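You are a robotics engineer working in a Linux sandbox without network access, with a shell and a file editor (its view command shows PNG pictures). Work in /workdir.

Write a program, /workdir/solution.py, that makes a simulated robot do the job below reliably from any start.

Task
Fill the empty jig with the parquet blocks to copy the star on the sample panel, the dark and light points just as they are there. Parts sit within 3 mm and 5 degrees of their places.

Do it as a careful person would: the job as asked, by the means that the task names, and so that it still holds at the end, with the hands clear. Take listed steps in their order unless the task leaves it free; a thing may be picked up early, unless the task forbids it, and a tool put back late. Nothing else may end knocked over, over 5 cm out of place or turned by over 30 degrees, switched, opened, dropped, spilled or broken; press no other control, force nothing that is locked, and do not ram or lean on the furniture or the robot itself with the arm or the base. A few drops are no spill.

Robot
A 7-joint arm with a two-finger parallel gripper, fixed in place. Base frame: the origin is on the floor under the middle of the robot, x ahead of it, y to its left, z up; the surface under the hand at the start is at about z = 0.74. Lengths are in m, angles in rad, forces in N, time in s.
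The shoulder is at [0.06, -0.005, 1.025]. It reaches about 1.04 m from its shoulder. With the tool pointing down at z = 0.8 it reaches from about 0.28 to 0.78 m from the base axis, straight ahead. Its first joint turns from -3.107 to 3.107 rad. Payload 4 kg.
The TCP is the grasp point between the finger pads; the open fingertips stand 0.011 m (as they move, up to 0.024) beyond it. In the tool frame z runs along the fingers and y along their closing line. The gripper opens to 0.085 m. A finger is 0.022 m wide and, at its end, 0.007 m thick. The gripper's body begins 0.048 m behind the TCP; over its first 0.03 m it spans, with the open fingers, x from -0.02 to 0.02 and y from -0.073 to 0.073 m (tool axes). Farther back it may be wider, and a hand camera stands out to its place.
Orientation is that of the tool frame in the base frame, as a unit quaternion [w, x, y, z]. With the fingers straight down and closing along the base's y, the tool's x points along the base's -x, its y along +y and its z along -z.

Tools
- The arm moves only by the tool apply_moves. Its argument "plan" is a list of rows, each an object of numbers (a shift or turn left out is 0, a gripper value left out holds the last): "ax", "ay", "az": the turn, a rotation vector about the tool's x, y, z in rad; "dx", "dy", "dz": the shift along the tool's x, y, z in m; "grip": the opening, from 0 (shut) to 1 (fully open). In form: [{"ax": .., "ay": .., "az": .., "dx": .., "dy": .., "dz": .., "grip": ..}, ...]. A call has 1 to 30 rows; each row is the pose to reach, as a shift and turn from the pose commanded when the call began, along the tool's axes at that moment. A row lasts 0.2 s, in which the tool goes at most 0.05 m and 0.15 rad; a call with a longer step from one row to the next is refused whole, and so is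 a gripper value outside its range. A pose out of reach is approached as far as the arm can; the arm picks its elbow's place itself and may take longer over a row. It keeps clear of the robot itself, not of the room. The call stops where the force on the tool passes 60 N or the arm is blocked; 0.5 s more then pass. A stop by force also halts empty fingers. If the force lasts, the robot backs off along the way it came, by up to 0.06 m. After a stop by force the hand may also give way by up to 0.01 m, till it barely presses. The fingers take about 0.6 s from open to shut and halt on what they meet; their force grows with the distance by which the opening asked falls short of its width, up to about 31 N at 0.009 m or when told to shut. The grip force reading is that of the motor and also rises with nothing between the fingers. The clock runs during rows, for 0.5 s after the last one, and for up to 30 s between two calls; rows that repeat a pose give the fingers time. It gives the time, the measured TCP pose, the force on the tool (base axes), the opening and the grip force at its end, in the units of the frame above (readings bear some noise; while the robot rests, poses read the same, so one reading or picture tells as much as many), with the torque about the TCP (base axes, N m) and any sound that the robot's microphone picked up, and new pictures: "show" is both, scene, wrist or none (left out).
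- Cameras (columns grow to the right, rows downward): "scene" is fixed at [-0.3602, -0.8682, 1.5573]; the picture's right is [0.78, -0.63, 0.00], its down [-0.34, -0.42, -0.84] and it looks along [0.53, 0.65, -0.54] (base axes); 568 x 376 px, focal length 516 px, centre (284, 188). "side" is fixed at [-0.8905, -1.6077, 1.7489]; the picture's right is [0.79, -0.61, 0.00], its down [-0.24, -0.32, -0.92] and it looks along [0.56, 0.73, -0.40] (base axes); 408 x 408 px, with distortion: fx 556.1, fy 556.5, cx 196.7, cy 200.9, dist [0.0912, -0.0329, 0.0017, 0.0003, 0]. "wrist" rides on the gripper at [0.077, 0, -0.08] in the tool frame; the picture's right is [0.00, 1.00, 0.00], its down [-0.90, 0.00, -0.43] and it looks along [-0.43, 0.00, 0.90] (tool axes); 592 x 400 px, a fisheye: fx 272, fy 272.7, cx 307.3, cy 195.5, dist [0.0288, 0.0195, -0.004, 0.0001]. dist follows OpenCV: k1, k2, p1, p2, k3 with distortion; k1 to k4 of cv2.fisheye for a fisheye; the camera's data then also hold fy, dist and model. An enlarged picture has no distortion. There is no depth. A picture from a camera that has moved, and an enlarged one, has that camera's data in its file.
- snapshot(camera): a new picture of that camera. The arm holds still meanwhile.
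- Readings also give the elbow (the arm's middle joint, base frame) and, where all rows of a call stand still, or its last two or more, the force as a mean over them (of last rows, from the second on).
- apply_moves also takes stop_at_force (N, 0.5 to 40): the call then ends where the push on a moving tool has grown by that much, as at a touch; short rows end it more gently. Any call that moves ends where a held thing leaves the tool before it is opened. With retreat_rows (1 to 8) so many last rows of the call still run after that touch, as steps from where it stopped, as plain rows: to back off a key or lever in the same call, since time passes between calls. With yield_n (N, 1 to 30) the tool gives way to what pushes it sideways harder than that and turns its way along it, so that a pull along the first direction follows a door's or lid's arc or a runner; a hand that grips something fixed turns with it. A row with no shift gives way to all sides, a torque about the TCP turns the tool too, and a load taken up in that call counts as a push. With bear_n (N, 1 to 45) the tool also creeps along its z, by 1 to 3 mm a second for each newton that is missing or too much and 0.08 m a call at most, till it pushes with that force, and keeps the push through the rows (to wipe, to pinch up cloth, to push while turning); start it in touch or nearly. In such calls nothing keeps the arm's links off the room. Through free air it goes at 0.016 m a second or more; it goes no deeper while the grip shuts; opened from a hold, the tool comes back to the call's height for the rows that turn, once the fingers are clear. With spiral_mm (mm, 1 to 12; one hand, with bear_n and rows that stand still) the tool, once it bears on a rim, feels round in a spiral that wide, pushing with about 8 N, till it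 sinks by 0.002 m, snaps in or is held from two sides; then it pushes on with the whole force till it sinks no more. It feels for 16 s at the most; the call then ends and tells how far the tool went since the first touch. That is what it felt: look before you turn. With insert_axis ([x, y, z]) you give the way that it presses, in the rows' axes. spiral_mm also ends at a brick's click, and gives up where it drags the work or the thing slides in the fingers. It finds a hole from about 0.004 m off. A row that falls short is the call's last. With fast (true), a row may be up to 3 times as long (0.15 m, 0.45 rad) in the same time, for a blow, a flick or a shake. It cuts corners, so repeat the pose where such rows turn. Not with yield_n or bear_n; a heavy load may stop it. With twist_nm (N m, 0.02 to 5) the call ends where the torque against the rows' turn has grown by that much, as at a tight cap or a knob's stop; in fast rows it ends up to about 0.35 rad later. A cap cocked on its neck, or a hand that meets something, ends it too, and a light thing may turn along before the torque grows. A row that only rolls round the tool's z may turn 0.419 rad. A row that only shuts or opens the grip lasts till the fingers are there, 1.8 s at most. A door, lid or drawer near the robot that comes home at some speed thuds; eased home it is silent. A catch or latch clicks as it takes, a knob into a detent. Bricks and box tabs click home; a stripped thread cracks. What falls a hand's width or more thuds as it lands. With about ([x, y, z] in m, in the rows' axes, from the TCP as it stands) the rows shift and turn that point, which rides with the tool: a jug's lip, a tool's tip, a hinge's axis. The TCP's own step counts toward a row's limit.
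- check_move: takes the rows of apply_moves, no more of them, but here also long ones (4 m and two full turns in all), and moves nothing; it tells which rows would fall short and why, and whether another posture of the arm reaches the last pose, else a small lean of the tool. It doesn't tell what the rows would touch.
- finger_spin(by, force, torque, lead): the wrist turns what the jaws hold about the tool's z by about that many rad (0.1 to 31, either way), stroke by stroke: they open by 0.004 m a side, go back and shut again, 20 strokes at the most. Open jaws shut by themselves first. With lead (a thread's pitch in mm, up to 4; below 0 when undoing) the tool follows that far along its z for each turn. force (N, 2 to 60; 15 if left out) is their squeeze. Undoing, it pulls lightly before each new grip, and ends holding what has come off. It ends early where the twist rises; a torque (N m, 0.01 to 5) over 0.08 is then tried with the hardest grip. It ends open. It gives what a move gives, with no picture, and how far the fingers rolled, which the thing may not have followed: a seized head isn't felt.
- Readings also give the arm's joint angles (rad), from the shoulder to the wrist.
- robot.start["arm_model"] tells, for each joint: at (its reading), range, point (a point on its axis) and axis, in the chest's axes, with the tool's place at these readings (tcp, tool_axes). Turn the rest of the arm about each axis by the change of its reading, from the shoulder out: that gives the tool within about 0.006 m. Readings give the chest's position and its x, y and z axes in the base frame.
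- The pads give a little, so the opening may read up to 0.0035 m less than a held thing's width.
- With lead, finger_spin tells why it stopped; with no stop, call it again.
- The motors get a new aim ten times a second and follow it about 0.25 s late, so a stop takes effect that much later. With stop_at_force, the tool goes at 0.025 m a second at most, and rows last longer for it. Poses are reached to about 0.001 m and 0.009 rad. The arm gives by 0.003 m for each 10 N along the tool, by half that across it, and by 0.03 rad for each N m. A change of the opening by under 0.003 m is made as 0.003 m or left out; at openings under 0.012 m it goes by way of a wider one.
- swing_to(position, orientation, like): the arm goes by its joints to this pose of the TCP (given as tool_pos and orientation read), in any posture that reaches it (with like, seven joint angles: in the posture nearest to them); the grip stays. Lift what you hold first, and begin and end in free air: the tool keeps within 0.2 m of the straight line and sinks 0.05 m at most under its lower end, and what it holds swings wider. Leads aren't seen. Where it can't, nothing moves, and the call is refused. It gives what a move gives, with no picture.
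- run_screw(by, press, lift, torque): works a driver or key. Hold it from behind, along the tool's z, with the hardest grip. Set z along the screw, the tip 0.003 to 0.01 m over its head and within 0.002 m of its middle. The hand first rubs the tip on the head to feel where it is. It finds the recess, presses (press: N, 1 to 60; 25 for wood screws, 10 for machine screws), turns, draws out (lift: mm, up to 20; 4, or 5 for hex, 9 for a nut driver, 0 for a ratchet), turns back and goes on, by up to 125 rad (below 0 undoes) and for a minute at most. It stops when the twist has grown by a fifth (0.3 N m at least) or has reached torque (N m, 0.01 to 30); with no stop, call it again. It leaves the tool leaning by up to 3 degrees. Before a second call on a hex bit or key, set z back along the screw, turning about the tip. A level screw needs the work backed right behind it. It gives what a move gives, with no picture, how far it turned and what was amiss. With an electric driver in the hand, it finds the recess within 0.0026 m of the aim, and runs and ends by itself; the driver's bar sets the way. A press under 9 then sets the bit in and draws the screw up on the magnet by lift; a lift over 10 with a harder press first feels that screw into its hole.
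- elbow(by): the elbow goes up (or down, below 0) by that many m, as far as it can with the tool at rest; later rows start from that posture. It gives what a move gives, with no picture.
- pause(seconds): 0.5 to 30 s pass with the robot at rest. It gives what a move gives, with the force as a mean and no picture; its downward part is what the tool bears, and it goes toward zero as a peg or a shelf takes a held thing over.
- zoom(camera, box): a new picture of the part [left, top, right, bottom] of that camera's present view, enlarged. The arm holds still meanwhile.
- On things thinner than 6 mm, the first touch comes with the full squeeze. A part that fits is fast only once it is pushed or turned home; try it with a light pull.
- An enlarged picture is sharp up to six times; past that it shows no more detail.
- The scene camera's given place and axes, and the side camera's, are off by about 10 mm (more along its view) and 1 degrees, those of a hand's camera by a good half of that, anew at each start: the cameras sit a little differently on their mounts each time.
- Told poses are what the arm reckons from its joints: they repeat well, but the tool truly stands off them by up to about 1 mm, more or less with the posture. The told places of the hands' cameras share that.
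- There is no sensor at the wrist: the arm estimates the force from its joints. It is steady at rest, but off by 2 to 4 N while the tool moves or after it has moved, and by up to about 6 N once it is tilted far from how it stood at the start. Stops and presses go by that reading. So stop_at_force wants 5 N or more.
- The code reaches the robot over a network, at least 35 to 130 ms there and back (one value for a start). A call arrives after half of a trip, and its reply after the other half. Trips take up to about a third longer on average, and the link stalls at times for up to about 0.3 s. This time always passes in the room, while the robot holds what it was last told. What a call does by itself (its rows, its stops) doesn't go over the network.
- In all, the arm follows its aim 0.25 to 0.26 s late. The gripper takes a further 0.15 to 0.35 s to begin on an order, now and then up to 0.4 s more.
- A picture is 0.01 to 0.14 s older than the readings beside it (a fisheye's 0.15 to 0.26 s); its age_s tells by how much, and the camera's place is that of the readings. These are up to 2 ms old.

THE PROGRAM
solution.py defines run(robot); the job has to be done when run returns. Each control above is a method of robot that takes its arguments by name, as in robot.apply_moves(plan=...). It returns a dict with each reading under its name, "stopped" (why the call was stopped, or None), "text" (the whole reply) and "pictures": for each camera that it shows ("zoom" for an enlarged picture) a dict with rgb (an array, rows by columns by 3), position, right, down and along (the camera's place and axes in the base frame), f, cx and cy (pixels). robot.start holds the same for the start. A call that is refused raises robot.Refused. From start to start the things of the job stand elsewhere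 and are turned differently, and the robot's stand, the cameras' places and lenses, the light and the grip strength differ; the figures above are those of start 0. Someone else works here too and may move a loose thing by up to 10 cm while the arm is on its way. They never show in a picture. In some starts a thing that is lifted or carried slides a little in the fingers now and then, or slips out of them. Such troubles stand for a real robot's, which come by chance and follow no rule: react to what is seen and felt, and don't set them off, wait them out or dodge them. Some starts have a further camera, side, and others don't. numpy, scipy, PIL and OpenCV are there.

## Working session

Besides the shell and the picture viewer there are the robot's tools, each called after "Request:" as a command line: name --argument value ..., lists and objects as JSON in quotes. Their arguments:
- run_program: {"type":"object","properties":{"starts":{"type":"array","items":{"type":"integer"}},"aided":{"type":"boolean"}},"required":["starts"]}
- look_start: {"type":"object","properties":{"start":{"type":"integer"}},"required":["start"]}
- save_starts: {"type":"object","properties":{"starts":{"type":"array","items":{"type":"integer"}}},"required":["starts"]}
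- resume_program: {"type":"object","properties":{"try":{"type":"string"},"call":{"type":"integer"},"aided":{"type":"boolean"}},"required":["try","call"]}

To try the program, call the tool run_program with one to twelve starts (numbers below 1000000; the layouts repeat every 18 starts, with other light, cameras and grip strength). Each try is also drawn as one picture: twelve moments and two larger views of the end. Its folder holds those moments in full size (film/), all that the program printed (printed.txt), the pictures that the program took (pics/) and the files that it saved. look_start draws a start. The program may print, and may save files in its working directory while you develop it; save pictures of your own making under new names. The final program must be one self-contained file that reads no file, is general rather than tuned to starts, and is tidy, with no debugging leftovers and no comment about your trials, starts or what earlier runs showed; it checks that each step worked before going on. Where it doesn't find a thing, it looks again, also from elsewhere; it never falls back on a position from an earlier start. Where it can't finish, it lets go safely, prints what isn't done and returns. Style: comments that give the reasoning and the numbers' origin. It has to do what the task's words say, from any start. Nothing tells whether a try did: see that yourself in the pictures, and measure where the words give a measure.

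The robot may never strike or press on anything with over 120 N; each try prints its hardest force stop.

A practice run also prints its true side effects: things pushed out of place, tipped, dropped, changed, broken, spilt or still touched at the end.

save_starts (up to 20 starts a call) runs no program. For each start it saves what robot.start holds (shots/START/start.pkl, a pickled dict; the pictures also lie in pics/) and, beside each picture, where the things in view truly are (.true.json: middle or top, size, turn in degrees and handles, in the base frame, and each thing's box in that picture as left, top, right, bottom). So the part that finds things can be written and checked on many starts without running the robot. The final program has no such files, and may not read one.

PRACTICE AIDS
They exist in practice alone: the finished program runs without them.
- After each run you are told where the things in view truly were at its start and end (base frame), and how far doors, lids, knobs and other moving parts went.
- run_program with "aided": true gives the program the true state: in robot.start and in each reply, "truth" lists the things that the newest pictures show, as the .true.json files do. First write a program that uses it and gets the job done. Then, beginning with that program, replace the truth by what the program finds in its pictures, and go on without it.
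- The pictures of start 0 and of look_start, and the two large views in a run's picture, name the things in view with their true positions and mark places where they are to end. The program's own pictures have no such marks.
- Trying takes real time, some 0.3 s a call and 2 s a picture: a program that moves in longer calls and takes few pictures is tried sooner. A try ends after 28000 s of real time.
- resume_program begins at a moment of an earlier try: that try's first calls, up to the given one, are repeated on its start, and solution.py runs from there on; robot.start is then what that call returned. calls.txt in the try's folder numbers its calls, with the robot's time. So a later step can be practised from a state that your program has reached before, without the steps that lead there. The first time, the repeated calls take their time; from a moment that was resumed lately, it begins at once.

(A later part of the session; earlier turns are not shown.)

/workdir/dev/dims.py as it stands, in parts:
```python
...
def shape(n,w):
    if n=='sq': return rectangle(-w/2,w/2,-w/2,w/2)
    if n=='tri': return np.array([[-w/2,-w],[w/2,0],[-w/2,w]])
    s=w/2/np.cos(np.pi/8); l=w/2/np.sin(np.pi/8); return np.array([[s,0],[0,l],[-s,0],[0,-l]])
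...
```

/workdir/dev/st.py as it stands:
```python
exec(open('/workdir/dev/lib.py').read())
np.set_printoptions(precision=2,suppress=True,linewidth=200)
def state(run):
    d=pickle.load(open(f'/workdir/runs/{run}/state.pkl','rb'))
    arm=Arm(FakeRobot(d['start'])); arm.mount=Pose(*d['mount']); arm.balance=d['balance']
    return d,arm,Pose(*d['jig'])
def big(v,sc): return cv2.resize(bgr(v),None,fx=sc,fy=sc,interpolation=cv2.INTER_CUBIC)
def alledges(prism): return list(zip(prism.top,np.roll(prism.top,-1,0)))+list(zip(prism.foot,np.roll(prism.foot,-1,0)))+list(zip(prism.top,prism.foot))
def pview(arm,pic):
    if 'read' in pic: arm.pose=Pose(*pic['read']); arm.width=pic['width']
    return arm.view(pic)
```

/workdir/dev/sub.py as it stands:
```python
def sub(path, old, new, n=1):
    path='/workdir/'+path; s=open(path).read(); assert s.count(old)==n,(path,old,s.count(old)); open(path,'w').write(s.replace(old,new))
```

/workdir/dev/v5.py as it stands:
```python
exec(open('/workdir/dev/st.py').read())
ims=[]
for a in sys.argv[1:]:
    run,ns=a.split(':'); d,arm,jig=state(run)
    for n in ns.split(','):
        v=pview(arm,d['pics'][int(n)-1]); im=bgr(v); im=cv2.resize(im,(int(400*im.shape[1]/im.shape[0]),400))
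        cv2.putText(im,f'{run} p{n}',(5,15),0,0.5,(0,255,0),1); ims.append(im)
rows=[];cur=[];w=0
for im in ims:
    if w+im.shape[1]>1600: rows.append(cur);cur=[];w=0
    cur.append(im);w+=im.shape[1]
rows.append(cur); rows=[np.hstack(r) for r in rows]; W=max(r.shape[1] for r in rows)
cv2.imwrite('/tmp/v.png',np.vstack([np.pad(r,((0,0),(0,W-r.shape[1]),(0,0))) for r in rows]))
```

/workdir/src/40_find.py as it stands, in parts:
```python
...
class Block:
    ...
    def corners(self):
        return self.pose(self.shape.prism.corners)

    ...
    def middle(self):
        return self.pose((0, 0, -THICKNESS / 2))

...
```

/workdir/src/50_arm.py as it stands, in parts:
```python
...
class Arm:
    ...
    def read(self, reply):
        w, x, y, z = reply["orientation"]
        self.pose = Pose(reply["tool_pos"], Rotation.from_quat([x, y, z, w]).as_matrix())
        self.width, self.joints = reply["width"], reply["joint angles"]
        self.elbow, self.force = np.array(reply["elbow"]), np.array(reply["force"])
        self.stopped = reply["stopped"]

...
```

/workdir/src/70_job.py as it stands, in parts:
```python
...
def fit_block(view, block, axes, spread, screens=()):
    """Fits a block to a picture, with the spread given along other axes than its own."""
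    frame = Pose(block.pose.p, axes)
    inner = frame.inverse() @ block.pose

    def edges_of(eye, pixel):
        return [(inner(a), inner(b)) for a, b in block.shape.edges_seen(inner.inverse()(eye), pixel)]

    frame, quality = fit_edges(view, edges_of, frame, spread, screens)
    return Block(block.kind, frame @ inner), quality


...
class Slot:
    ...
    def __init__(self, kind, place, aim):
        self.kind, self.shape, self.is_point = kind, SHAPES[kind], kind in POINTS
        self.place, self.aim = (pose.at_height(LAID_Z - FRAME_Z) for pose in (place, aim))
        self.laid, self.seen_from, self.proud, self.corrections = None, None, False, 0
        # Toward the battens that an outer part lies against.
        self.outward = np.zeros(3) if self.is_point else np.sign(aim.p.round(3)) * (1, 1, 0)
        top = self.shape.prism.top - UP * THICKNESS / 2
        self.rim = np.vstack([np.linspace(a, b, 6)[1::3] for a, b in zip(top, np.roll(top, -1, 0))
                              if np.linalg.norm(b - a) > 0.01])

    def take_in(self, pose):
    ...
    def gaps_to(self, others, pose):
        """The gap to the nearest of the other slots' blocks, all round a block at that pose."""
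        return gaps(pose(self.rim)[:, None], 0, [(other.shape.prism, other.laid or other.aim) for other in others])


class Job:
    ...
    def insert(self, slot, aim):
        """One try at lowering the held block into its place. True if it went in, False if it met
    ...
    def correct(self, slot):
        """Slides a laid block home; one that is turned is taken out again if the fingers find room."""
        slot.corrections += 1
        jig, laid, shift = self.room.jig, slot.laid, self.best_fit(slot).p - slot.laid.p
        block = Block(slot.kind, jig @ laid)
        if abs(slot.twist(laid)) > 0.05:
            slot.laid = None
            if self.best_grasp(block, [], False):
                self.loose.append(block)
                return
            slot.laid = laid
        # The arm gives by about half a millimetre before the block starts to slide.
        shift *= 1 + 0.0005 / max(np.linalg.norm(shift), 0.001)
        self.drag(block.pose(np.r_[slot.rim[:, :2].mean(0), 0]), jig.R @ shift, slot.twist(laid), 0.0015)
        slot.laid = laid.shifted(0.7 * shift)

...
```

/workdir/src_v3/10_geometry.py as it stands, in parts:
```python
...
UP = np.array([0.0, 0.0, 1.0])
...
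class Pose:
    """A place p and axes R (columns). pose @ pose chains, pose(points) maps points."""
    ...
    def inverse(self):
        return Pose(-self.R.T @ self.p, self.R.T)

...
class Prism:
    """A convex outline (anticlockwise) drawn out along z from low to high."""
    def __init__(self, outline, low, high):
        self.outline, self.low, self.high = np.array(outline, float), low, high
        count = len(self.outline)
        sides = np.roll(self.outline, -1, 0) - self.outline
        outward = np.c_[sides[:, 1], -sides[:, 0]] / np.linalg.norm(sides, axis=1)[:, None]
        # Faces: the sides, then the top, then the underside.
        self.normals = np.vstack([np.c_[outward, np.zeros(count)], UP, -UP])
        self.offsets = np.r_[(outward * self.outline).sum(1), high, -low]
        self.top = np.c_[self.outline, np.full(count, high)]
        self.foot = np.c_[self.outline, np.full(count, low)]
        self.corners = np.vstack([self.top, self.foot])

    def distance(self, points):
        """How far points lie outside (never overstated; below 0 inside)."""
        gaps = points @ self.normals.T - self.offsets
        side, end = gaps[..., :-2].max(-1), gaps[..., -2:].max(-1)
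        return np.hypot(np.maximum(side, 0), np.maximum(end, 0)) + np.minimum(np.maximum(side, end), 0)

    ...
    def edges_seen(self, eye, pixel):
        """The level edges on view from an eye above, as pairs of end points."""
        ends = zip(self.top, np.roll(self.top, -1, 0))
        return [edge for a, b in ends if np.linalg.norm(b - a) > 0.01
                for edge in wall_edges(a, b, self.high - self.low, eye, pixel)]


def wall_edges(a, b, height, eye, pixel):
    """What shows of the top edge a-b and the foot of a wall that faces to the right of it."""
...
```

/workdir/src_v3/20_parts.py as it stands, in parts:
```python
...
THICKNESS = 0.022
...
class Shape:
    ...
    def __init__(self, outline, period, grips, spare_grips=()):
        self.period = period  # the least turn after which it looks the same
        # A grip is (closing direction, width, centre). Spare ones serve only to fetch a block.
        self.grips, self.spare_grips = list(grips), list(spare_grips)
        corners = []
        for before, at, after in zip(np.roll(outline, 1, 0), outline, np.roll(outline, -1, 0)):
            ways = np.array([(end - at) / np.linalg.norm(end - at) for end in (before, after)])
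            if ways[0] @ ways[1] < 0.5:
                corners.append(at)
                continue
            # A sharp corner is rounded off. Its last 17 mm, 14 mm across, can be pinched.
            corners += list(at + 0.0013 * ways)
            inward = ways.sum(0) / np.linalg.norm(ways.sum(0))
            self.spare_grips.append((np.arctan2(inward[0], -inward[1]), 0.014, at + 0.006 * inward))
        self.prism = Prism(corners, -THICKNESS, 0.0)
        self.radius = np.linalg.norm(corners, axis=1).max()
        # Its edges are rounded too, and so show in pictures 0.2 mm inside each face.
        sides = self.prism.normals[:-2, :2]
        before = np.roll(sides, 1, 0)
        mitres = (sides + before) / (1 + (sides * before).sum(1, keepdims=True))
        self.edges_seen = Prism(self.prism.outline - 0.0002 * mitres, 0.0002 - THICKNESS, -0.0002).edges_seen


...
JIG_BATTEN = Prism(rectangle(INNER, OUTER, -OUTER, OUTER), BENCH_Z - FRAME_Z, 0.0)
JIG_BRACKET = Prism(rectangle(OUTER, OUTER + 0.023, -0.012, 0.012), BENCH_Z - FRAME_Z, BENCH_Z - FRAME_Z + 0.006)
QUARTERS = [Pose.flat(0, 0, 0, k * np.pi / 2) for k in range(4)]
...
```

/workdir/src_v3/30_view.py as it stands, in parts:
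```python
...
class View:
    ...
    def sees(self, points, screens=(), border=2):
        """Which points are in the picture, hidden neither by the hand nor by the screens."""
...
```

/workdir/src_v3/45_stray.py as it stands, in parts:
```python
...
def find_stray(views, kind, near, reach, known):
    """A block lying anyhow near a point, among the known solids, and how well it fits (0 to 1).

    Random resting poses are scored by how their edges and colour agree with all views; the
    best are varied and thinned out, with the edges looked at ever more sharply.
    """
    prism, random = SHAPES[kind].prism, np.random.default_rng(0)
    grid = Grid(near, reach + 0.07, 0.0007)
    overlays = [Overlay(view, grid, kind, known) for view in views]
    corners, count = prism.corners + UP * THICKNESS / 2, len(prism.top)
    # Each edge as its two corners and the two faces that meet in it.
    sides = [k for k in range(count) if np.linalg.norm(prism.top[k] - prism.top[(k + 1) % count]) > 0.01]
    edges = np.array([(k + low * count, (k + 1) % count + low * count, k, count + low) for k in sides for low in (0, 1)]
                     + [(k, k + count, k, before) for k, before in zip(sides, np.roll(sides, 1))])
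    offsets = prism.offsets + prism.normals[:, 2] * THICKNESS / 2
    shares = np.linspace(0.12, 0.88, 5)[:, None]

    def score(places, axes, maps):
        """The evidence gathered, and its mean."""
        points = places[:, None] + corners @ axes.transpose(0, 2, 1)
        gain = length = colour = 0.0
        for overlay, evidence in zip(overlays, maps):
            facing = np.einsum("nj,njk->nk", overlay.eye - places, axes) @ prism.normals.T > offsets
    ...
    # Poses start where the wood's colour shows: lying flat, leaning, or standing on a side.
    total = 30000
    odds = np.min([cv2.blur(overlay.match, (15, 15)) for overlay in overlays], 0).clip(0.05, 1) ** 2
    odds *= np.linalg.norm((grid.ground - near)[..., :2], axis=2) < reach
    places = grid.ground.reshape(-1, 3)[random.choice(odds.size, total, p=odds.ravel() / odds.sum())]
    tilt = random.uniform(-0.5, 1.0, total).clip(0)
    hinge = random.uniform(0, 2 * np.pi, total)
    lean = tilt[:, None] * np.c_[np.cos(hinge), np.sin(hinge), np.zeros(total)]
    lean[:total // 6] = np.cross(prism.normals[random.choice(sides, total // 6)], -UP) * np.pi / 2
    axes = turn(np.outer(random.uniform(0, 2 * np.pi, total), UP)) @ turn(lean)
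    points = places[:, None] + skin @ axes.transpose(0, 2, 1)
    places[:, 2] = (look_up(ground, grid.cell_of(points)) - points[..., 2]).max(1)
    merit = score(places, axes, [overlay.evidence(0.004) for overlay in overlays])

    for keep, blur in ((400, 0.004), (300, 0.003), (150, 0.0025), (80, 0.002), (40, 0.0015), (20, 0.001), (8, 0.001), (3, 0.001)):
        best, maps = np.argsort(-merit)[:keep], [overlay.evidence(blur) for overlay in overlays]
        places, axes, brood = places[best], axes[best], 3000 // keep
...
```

View /tmp/v.png

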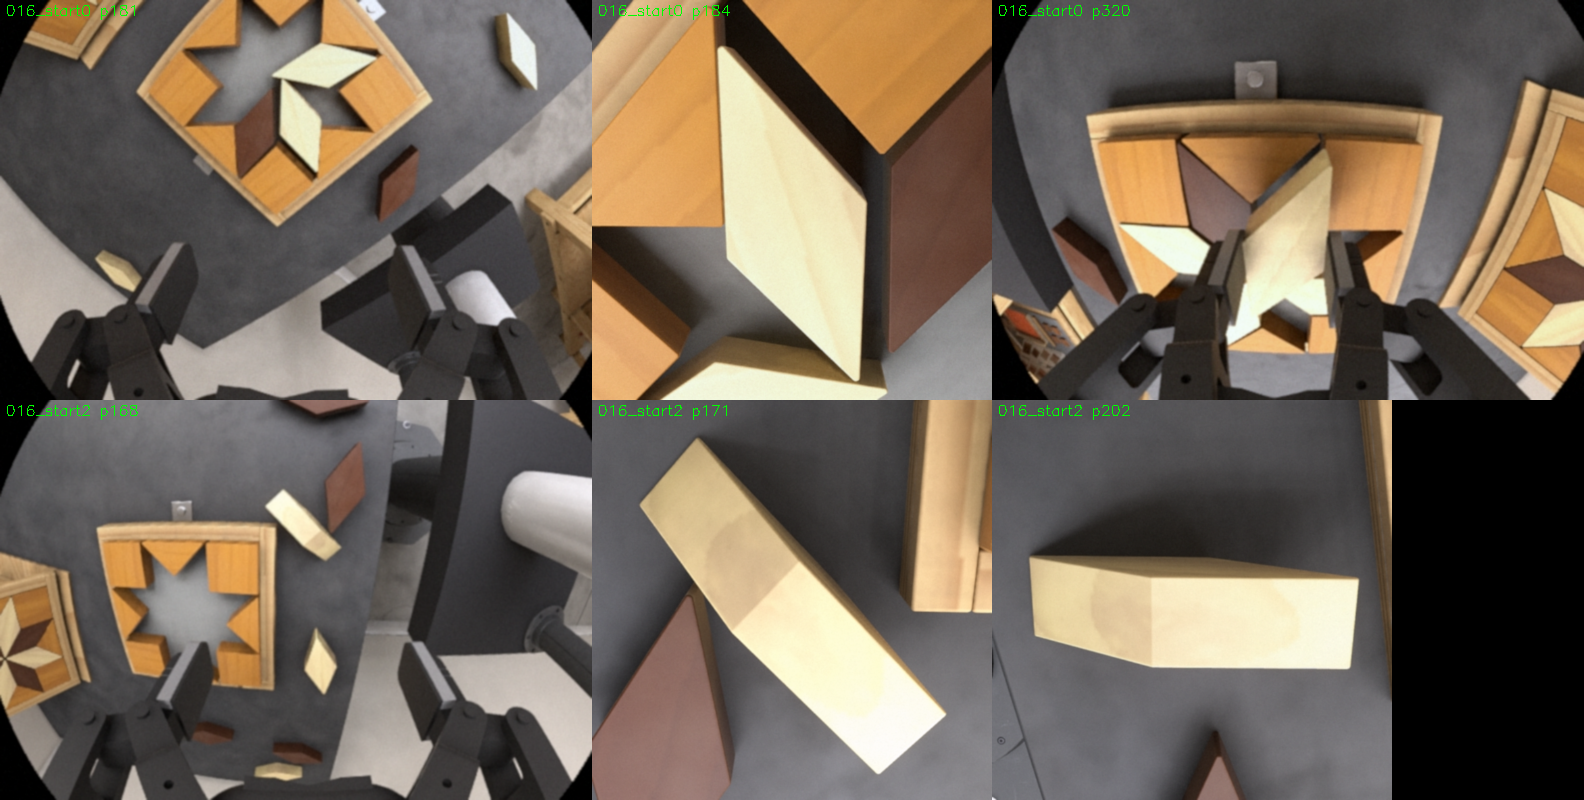

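```bash
cd /workdir && python3 dev/v5.py 016_start0:141,142,143,144,145,146,147; sed -n '/^\[449|/,/^\[520|/p' runs/016_start0/trace.txt | cut -c1-150 | head -40; for s in 1 3; do echo == $s; grep -E "INJECT|TROUBLE|find_stray|rake|take > .* t[0-9]" runs/016_start$s/trace.txt | cut -c1-130; done
```

```text
[449|p137] STOPPED stopped in row 1: the held thing left the tool; the commanded pose is now t at [419.2  27.7 824.1] F [0.3, 1.9, 0.5] w 0.0244
[449|p137] step TROUBLE a light block slipped out of the fingers
[450|p137] hunt > 0 ['light'] [-44.25  18.08]
[458|p140] find_stray < 0.83 light@[-38.2   19.08] z779.9 t48.7
[460|p141] measure_stray < q1.0 light@[-38.16  18.92] z780.3 t48.1
[460|p141] hunt < [] n=6
[462|p142] measure_stray < q0.99 light@[-38.03  19.08] z780.0 t48.4
[462|p142] look_again < light@[-38.16  18.92] z780.3 t48.1 -> 0.4 n=6 
[462|p142] take > light@[-38.03  19.08] z780.0 t48.4 c4.17 upFalse st[ 0.39  0.06  0.81  0.02 -0.42 -0.02] open38
[464|p142] settle < True miss [-0.16 -0.49  0.08] F[-0.8  1.9  0.5]
[467|p142] step TROUBLE the fingers did not close on the light block
[470|p143] measure_stray < q0.59 light@[-37.26  17.49] z777.1 t43.6
[470|p143] look_again < light@[-38.03  19.08] z780.0 t48.4 -> 3.3 n=6 
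[470|p143] take > light@[-37.26  17.49] z777.1 t43.6 c3.57 upFalse st[ 0.39  0.05  0.81 -0.05 -0.32 -0.01] open42
[472|p143] settle < True miss [0.59 0.46 0.01] F[-0.5  2.7 -0.4]
[475|p143] step TROUBLE the fingers did not close on the light block
[478|p144] measure_stray < q0.55 light@[-36.87  17.85] z778.1 t39.7
[478|p144] look_again < light@[-37.26  17.49] z777.1 t43.6 -> 1.2 n=6 
[478|p144] take > light@[-36.87  17.85] z778.1 t39.7 c3.07 upFalse st[ 0.39  0.05  0.81 -0.22 -0.31  0.08] open34
[480|p144] settle < True miss [0.63 0.04 0.11] F[-1.4  2.1 -0.6]
[483|p144] step TROUBLE the fingers did not close on the light block
[487|p145] measure_stray < q0.61 light@[-36.45  18.81] z777.6 t30.1
[487|p145] look_again < light@[-36.87  17.85] z778.1 t39.7 -> 1.2 n=6 
[487|p145] take > light@[-36.45  18.81] z777.6 t30.1 c3.42 upFalse st[ 0.39  0.05  0.8  -0.16 -0.16 -0.03] open42
[489|p145] settle < True miss [-0.06  0.32  0.02] F[-1.1  2.2  0. ]
[492|p145] step TROUBLE the fingers did not close on the light block
[495|p146] measure_stray < q0.65 light@[-38.89  17.81] z776.8 t21.6
[495|p146] look_again < light@[-36.45  18.81] z777.6 t30.1 -> 2.8 n=6 
[498|p147] measure_stray < q0.76 light@[-38.9   16.74] z776.5 t10.6
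[498|p147] look_again < light@[-38.89  17.81] z776.8 t21.6 -> 1.1 n=6 
[500|p148] measure_stray < q1.0 light@[-38.74  16.74] z774.0 t0.0
[500|p148] look_again < light@[-38.9   16.74] z776.5 t10.6 -> 2.5 n=6 
[503|p149] measure_stray < q0.92 light@[-38.9   16.61] z774.8 t4.7
[503|p149] look_again < light@[-38.74  16.74] z774.0 t0.0 -> 0.8 n=6 
[503|p149] rake > light@[-38.9   16.61] z774.8 t4.7
[503|p149] drag > [-38.9   16.61  12.77] by [  4.11 -24.66   0.  ] tw 0.000
[508|p149] hunt > 0 ['light'] [-39.68  16.17]
[516|p152] find_stray < 0.85 light@[-39.15   9.97] z776.5 t2.7
[519|p153] measure_stray < q1.0 light@[-39.29  10.41] z774.0 t0.0
[519|p153] hunt < [] n=6
== 1
[35|p13] step TROUBLE the fingers did not close on the triangle block
[57|p19] INJECT square [-61.9  -62.15  47.1 ] y166.60 t0.26
[59|p19] step TROUBLE a square block slipped out of the fingers
[68|p22] find_stray < 0.95 square@[-48.   -39.27] z772.9 t2.6
[72|p24] take > square@[-47.49 -39.13] z774.0 t0.0 c0.00 upTrue st[ 0.21  0.45  0.79  1.03  0.   -0.  ] open67
[79|p24] INJECT square [-56.29 -52.11  53.33] y-145.78 t0.16
[81|p24] step TROUBLE a square block slipped out of the fingers
[89|p27] find_stray < 0.85 square@[-54.26 -48.74] z779.4 t12.7
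[93|p29] take > square@[-54.21 -48.6 ] z779.7 t12.9 c0.00 upTrue st[ 0.21  0.44  0.79  2.91 -0.21  0.07] open67
[128|p36] INJECT triangle [  0.4  -69.01  41.37] y-90.09 t0.26
[130|p36] step TROUBLE a triangle block slipped out of the fingers
[143|p39] find_stray < 0.92 triangle@[ -0.1  -41.78] z774.0 t1.8
[147|p41] take > triangle@[  0.26 -41.87] z774.0 t0.0 c0.00 upTrue st[ 0.24  0.48  0.79  0.91  0.   -0.  ] open52
[314|p72] INJECT triangle [69.45 -0.41 41.  ] y-0.18 t0.23
[316|p72] step TROUBLE a triangle block slipped out of the fingers
[324|p75] find_stray < 0.86 triangle@[69.64 -2.54] z776.0 t3.8
[398|p100] INJECT dark [-18.75  44.3   46.91] y-80.53 t0.26
[400|p100] step TROUBLE a dark block slipped out of the fingers
[408|p103] find_stray < 0.87 dark@[ 1.04 38.98] z769.6 t89.7
[413|p105] rake > dark@[ 5.11 36.1 ] z768.9 t84.4
[425|p108] find_stray < 0.91 dark@[-15.92  25.01] z767.9 t89.7
[429|p110] rake > dark@[-16.04  24.42] z771.4 t88.6
[441|p113] find_stray < 0.83 dark@[ 4.34 38.59] z768.8 t88.7
[445|p115] rake > dark@[ 4.1  38.76] z769.7 t89.2
[457|p118] find_stray < 0.89 dark@[ 1.66 13.74] z768.9 t89.1
[462|p120] rake > dark@[ 1.15 14.11] z772.3 t90.0
[474|p123] find_stray < 0.88 dark@[-14.4    3.69] z769.2 t89.5
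[478|p125] rake > dark@[-14.6    3.31] z771.2 t89.3
[490|p128] find_stray < 0.90 dark@[12.81  1.78] z769.5 t89.6
[494|p130] rake > dark@[12.43  2.01] z772.2 t90.0
[506|p133] find_stray < 0.92 dark@[ 6.03 -5.77] z769.3 t89.0
[511|p135] rake > dark@[ 6.   -4.81] z772.1 t88.8
[523|p138] find_stray < 0.94 dark@[20.97 -0.65] z772.9 t0.8
[527|p140] take > dark@[21.01 -0.73] z774.0 t0.0 c0.90 upTrue st[ 0.23  0.53  0.79  2.79  0.   -0.  ] open42
[533|p140] INJECT dark [27.73  4.7  56.88] y78.53 t0.23
[535|p140] step TROUBLE a dark block slipped out of the fingers
[542|p143] find_stray < 0.92 dark@[-12.39  -4.18] z773.5 t0.6
[547|p145] take > dark@[-12.4   -4.71] z774.0 t0.0 c0.30 upTrue st[ 0.21  0.5   0.79 -0.65  0.   -0.  ] open46
== 3
[107|p28] step TROUBLE a square block slipped out of the fingers
[160|p42] INJECT triangle [  0.49 -69.79  47.57] y-89.93 t0.16
[162|p42] step TROUBLE a triangle block slipped out of the fingers
[171|p45] find_stray < 0.80 triangle@[  1.84 -66.24] z771.7 t8.0
[182|p53] take > triangle@[  2.65 -67.02] z774.0 t0.0 c0.00 upTrue st[ 0.56  0.19  0.79  0.06  0.   -0.  ] open52
[187|p53] INJECT triangle [  2.55 -66.83  62.62] y-86.44 t0.41
[189|p53] step TROUBLE a triangle block slipped out of the fingers
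[196|p56] find_stray < 0.80 triangle@[  2.49 -67.21] z771.5 t5.5
[240|p71] step TROUBLE a triangle block slipped out of the fingers
[265|p82] INJECT triangle [ 0.5  69.92 46.9 ] y89.83 t0.11
[267|p82] step TROUBLE a triangle block slipped out of the fingers
[276|p85] find_stray < 0.81 triangle@[-0.75 62.08] z775.0 t1.9
[281|p87] take > triangle@[ 1.44 60.94] z774.0 t0.0 c0.00 upTrue st[ 0.56  0.32  0.79 -0.    0.   -0.  ] open52
[391|p109] INJECT light [ -55.74 -104.97   48.78] y2.70 t0.11
[393|p109] step TROUBLE a light block slipped out of the fingers
[493|p146] INJECT light [-17.92 -45.49  40.58] y67.72 t0.16
[495|p146] step TROUBLE a light block slipped out of the fingers
[504|p149] find_stray < 0.74 light@[-18.4  -41.81] z774.4 t0.2
[608|p213] INJECT dark [-18.47  45.43  41.48] y113.33 t0.00
[610|p213] step TROUBLE a dark block slipped out of the fingers
[618|p216] find_stray < 0.78 dark@[-18.86  43.13] z773.5 t1.6
[682|p257] step TROUBLE a light block slipped out of the fingers
```

View /tmp/v.png

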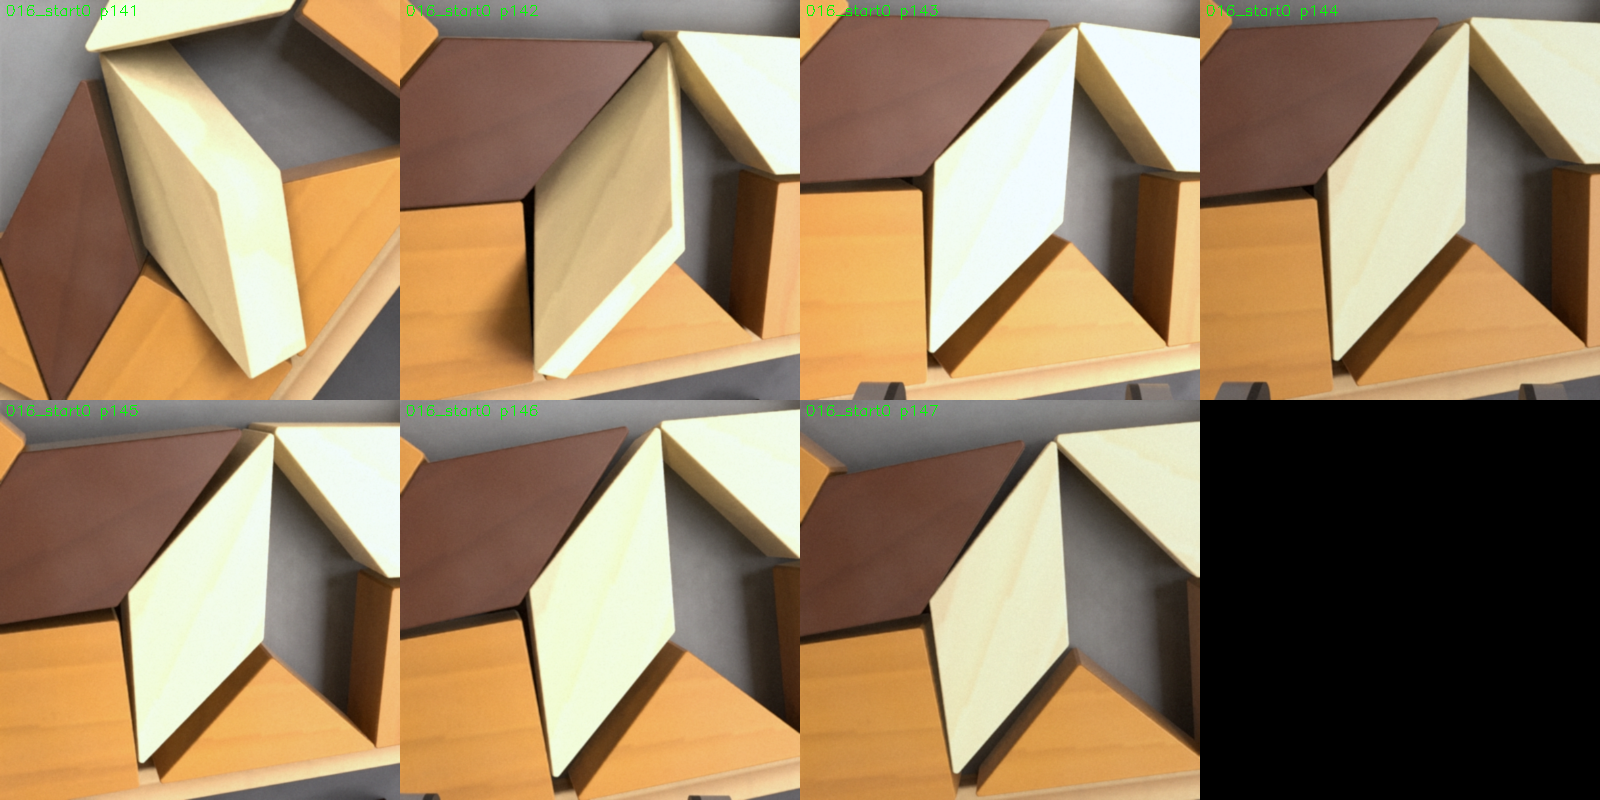

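```bash
cd /workdir && cat > /tmp/e2.py <<'EOF'
import sys; sys.path.insert(0,'/workdir/dev')
from sub import sub
J='src/70_job.py'; G='src/10_geometry.py'; S='src/45_stray.py'; R='src/60_room.py'; P='src/20_parts.py'
sub(G,'''        self.corners = np.vstack([self.top, self.foot])
''','''        self.corners = np.vstack([self.top, self.foot])
        # Each edge as its two corners and the two faces that meet in it, rounded corners aside.
        self.walls = np.flatnonzero(np.linalg.norm(sides, axis=1) > 0.01)
        self.edges = np.array([(k + end * count, (k + 1) % count + end * count, k, count + end)
                               for k in self.walls for end in (0, 1)]
                              + [(k, k + count, k, before) for k, before in zip(self.walls, np.roll(self.walls, 1))])
''')
sub(G,'''        ends = zip(self.top, np.roll(self.top, -1, 0))
        return [edge for a, b in ends if np.linalg.norm(b - a) > 0.01
                for edge in wall_edges(a, b, self.high - self.low, eye, pixel)]
''','''        ends = self.corners[self.edges[:2 * len(self.walls):2, :2]]
        return [edge for a, b in ends for edge in wall_edges(a, b, self.high - self.low, eye, pixel)]

    def edges_facing(self, eye, pixel):
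        """All the edges on view from an eye anywhere."""
        facing = self.normals @ eye > self.offsets
        return list(self.corners[self.edges[facing[self.edges[:, 2:]].any(1), :2]])
''')
sub(P,'''        self.edges_seen = Prism(self.prism.outline - 0.0002 * mitres, 0.0002 - THICKNESS, -0.0002).edges_seen
''','''        shown = Prism(self.prism.outline - 0.0002 * mitres, 0.0002 - THICKNESS, -0.0002)
        self.edges_seen, self.edges_facing = shown.edges_seen, shown.edges_facing
        # Two points on each wall, at half height.
        ends = self.prism.corners[self.prism.edges[:2 * len(self.prism.walls):2, :2]] - UP * THICKNESS / 2
        self.rim = np.vstack([np.linspace(a, b, 6)[1::3] for a, b in ends])
''')
sub(S,'''    corners, count = prism.corners + UP * THICKNESS / 2, len(prism.top)
    # Each edge as its two corners and the two faces that meet in it.
    sides = [k for k in range(count) if np.linalg.norm(prism.top[k] - prism.top[(k + 1) % count]) > 0.01]
    edges = np.array([(k + low * count, (k + 1) % count + low * count, k, count + low) for k in sides for low in (0, 1)]
                     + [(k, k + count, k, before) for k, before in zip(sides, np.roll(sides, 1))])
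''','''    corners, edges, count = prism.corners + UP * THICKNESS / 2, prism.edges, len(prism.top)
''')
sub(S,'random.choice(sides, total // 6)','random.choice(prism.walls, total // 6)')
sub(J,'''        top = self.shape.prism.top - UP * THICKNESS / 2
        self.rim = np.vstack([np.linspace(a, b, 6)[1::3] for a, b in zip(top, np.roll(top, -1, 0))
                              if np.linalg.norm(b - a) > 0.01])
''','')
sub(J,'pose(self.rim)[:, None]','pose(self.shape.rim)[:, None]')
sub(J,'slot.rim[:, :2]','slot.shape.rim[:, :2]')
sub(J,'''    inner = frame.inverse() @ block.pose

    def edges_of(eye, pixel):
        return [(inner(a), inner(b)) for a, b in block.shape.edges_seen(inner.inverse()(eye), pixel)]
''','''    inner = frame.inverse() @ block.pose
    edges = block.shape.edges_facing if block.pose.tilt > 0.5 else block.shape.edges_seen

    def edges_of(eye, pixel):
        return [(inner(a), inner(b)) for a, b in edges(inner.inverse()(eye), pixel)]
''')
EOF
python3 /tmp/e2.py && cat > dev/t_ms.py <<'EOF'
exec(open('/workdir/dev/st.py').read())
for run in sys.argv[1:]:
    d,arm,jig=state(run)
    low=[(part, jig @ q) for part in (JIG_BATTEN, JIG_BRACKET) for q in QUARTERS]
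    for n,p in enumerate(d['pics']):
        w=p['world']
        if p.get('dist') is not None or w['held']: continue
        loose=[Block(k,Pose(a,b)) for k,a,b in w['loose']]
        st=[b for b in loose if b.pose.tilt>0.15]
        if not st: continue
        v=pview(arm,p); b=st[0]
        if not v.sees(b.middle[None])[0]: continue
        scr=[o.solid for o in loose if o is not b]+[Block(k,jig@Pose(*l)).solid for k,l in w['laid'] if l]+low
        s,q=fit_block(v,b,np.eye(3),(0.004,0.004,0.003,0.15,0.15,0.08),scr)
        print(run[4:],n+1,b.kind,'t%.0f -> %.0f'%(np.degrees(b.pose.tilt),np.degrees(s.pose.tilt)),'q%.2f'%q,'low %.1f'%(s.corners[:,2].min()*1e3),(s.middle-b.middle)*1e3)
EOF
python3 dev/t_ms.py 016_start0 016_start1 016_start2
```

```text
start0 29 triangle t9 -> 0 q0.98 low 753.5 [-0.83  1.26 -1.01]
start0 142 light t48 -> 49 q0.92 low 751.6 [ 0.09 -0.07 -0.53]
start0 143 light t48 -> 42 q0.48 low 749.1 [ 0.66  0.65 -2.69]
start0 144 light t44 -> 40 q0.56 low 745.6 [0.69 1.04 0.73]
start0 145 light t40 -> 30 q0.61 low 747.9 [ 1.73  2.12 -1.02]
start0 146 light t30 -> 20 q0.66 low 751.1 [-0.04 -0.47 -0.38]
start0 147 light t22 -> 11 q0.76 low 750.4 [ 1.44  0.38 -0.87]
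start0 148 light t11 -> 0 q1.00 low 753.2 [ 1.87  1.08 -1.31]
start1 29 square t13 -> 13 q1.00 low 752.1 [ 0.16  0.18 -0.38]
start1 105 dark t83 -> 84 q0.72 low 749.9 [-0.58 -0.55  2.12]
start1 110 dark t88 -> 89 q0.98 low 752.1 [0.11 0.12 0.26]
start1 115 dark t89 -> 89 q1.00 low 751.0 [ 0.01  0.25 -0.43]
start1 120 dark t90 -> 90 q0.94 low 753.1 [ 1.   -0.12 -0.16]
start1 125 dark t90 -> 89 q0.97 low 750.6 [ 0.7  -0.46  0.03]
start1 130 dark t90 -> 90 q0.91 low 753.3 [ 0.39 -0.27 -0.23]
start1 135 dark t88 -> 89 q0.94 low 750.9 [-0.12 -0.16 -1.58]
start2 95 light t90 -> 89 q0.99 low 739.9 [-0.21  0.36 -0.37]
start2 112 light t90 -> 89 q1.00 low 740.1 [-0.62  0.19 -0.36]
start2 117 light t90 -> 90 q0.92 low 741.7 [-0.   -0.13  0.19]
start2 122 light t90 -> 90 q0.99 low 739.8 [ 0.22 -0.41 -0.53]
start2 127 light t90 -> 90 q0.93 low 741.4 [0.04 0.47 0.17]
start2 132 light t90 -> 90 q1.00 low 740.4 [-0.58  0.17  0.22]
start2 137 light t90 -> 90 q0.91 low 742.3 [ 0.09 -0.34  0.46]
start2 142 light t90 -> 90 q1.00 low 740.5 [-0.18  0.2  -0.04]
start2 147 light t90 -> 90 q0.93 low 741.8 [0.02 0.05 0.29]
start2 152 light t90 -> 89 q0.99 low 740.1 [ 0.    0.21 -0.38]
start2 157 light t81 -> 88 q0.61 low 743.9 [-1.25 -3.27  4.49]
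start2 162 light t90 -> 89 q0.94 low 739.9 [ 0.26  0.38 -0.52]
start2 167 light t81 -> 82 q0.57 low 740.7 [ 1.28 -2.04  2.29]
start2 172 light t90 -> 89 q0.96 low 740.7 [-0.03 -0.38 -0.16]
start2 177 light t90 -> 90 q0.93 low 741.7 [-0.01  0.13  0.01]
start2 182 light t90 -> 90 q0.95 low 740.3 [ 0.17 -0.47 -0.17]
start2 187 light t89 -> 89 q0.83 low 740.8 [-0.58 -0.12  2.24]
start2 192 light t90 -> 90 q1.00 low 740.3 [0.08 0.53 0.12]
start2 197 light t90 -> 90 q0.94 low 741.7 [-0.13 -0.24  0.27]
start2 202 light t89 -> 90 q0.95 low 740.1 [ 0.25 -0.09 -0.06]
start2 250 light t90 -> 89 q1.00 low 739.7 [-0.57  0.2  -0.19]
start2 255 light t81 -> 82 q0.65 low 741.1 [ 1.98 -0.74  3.86]
start2 260 light t88 -> 90 q0.93 low 742.2 [-0.21  0.47  1.1 ]
```

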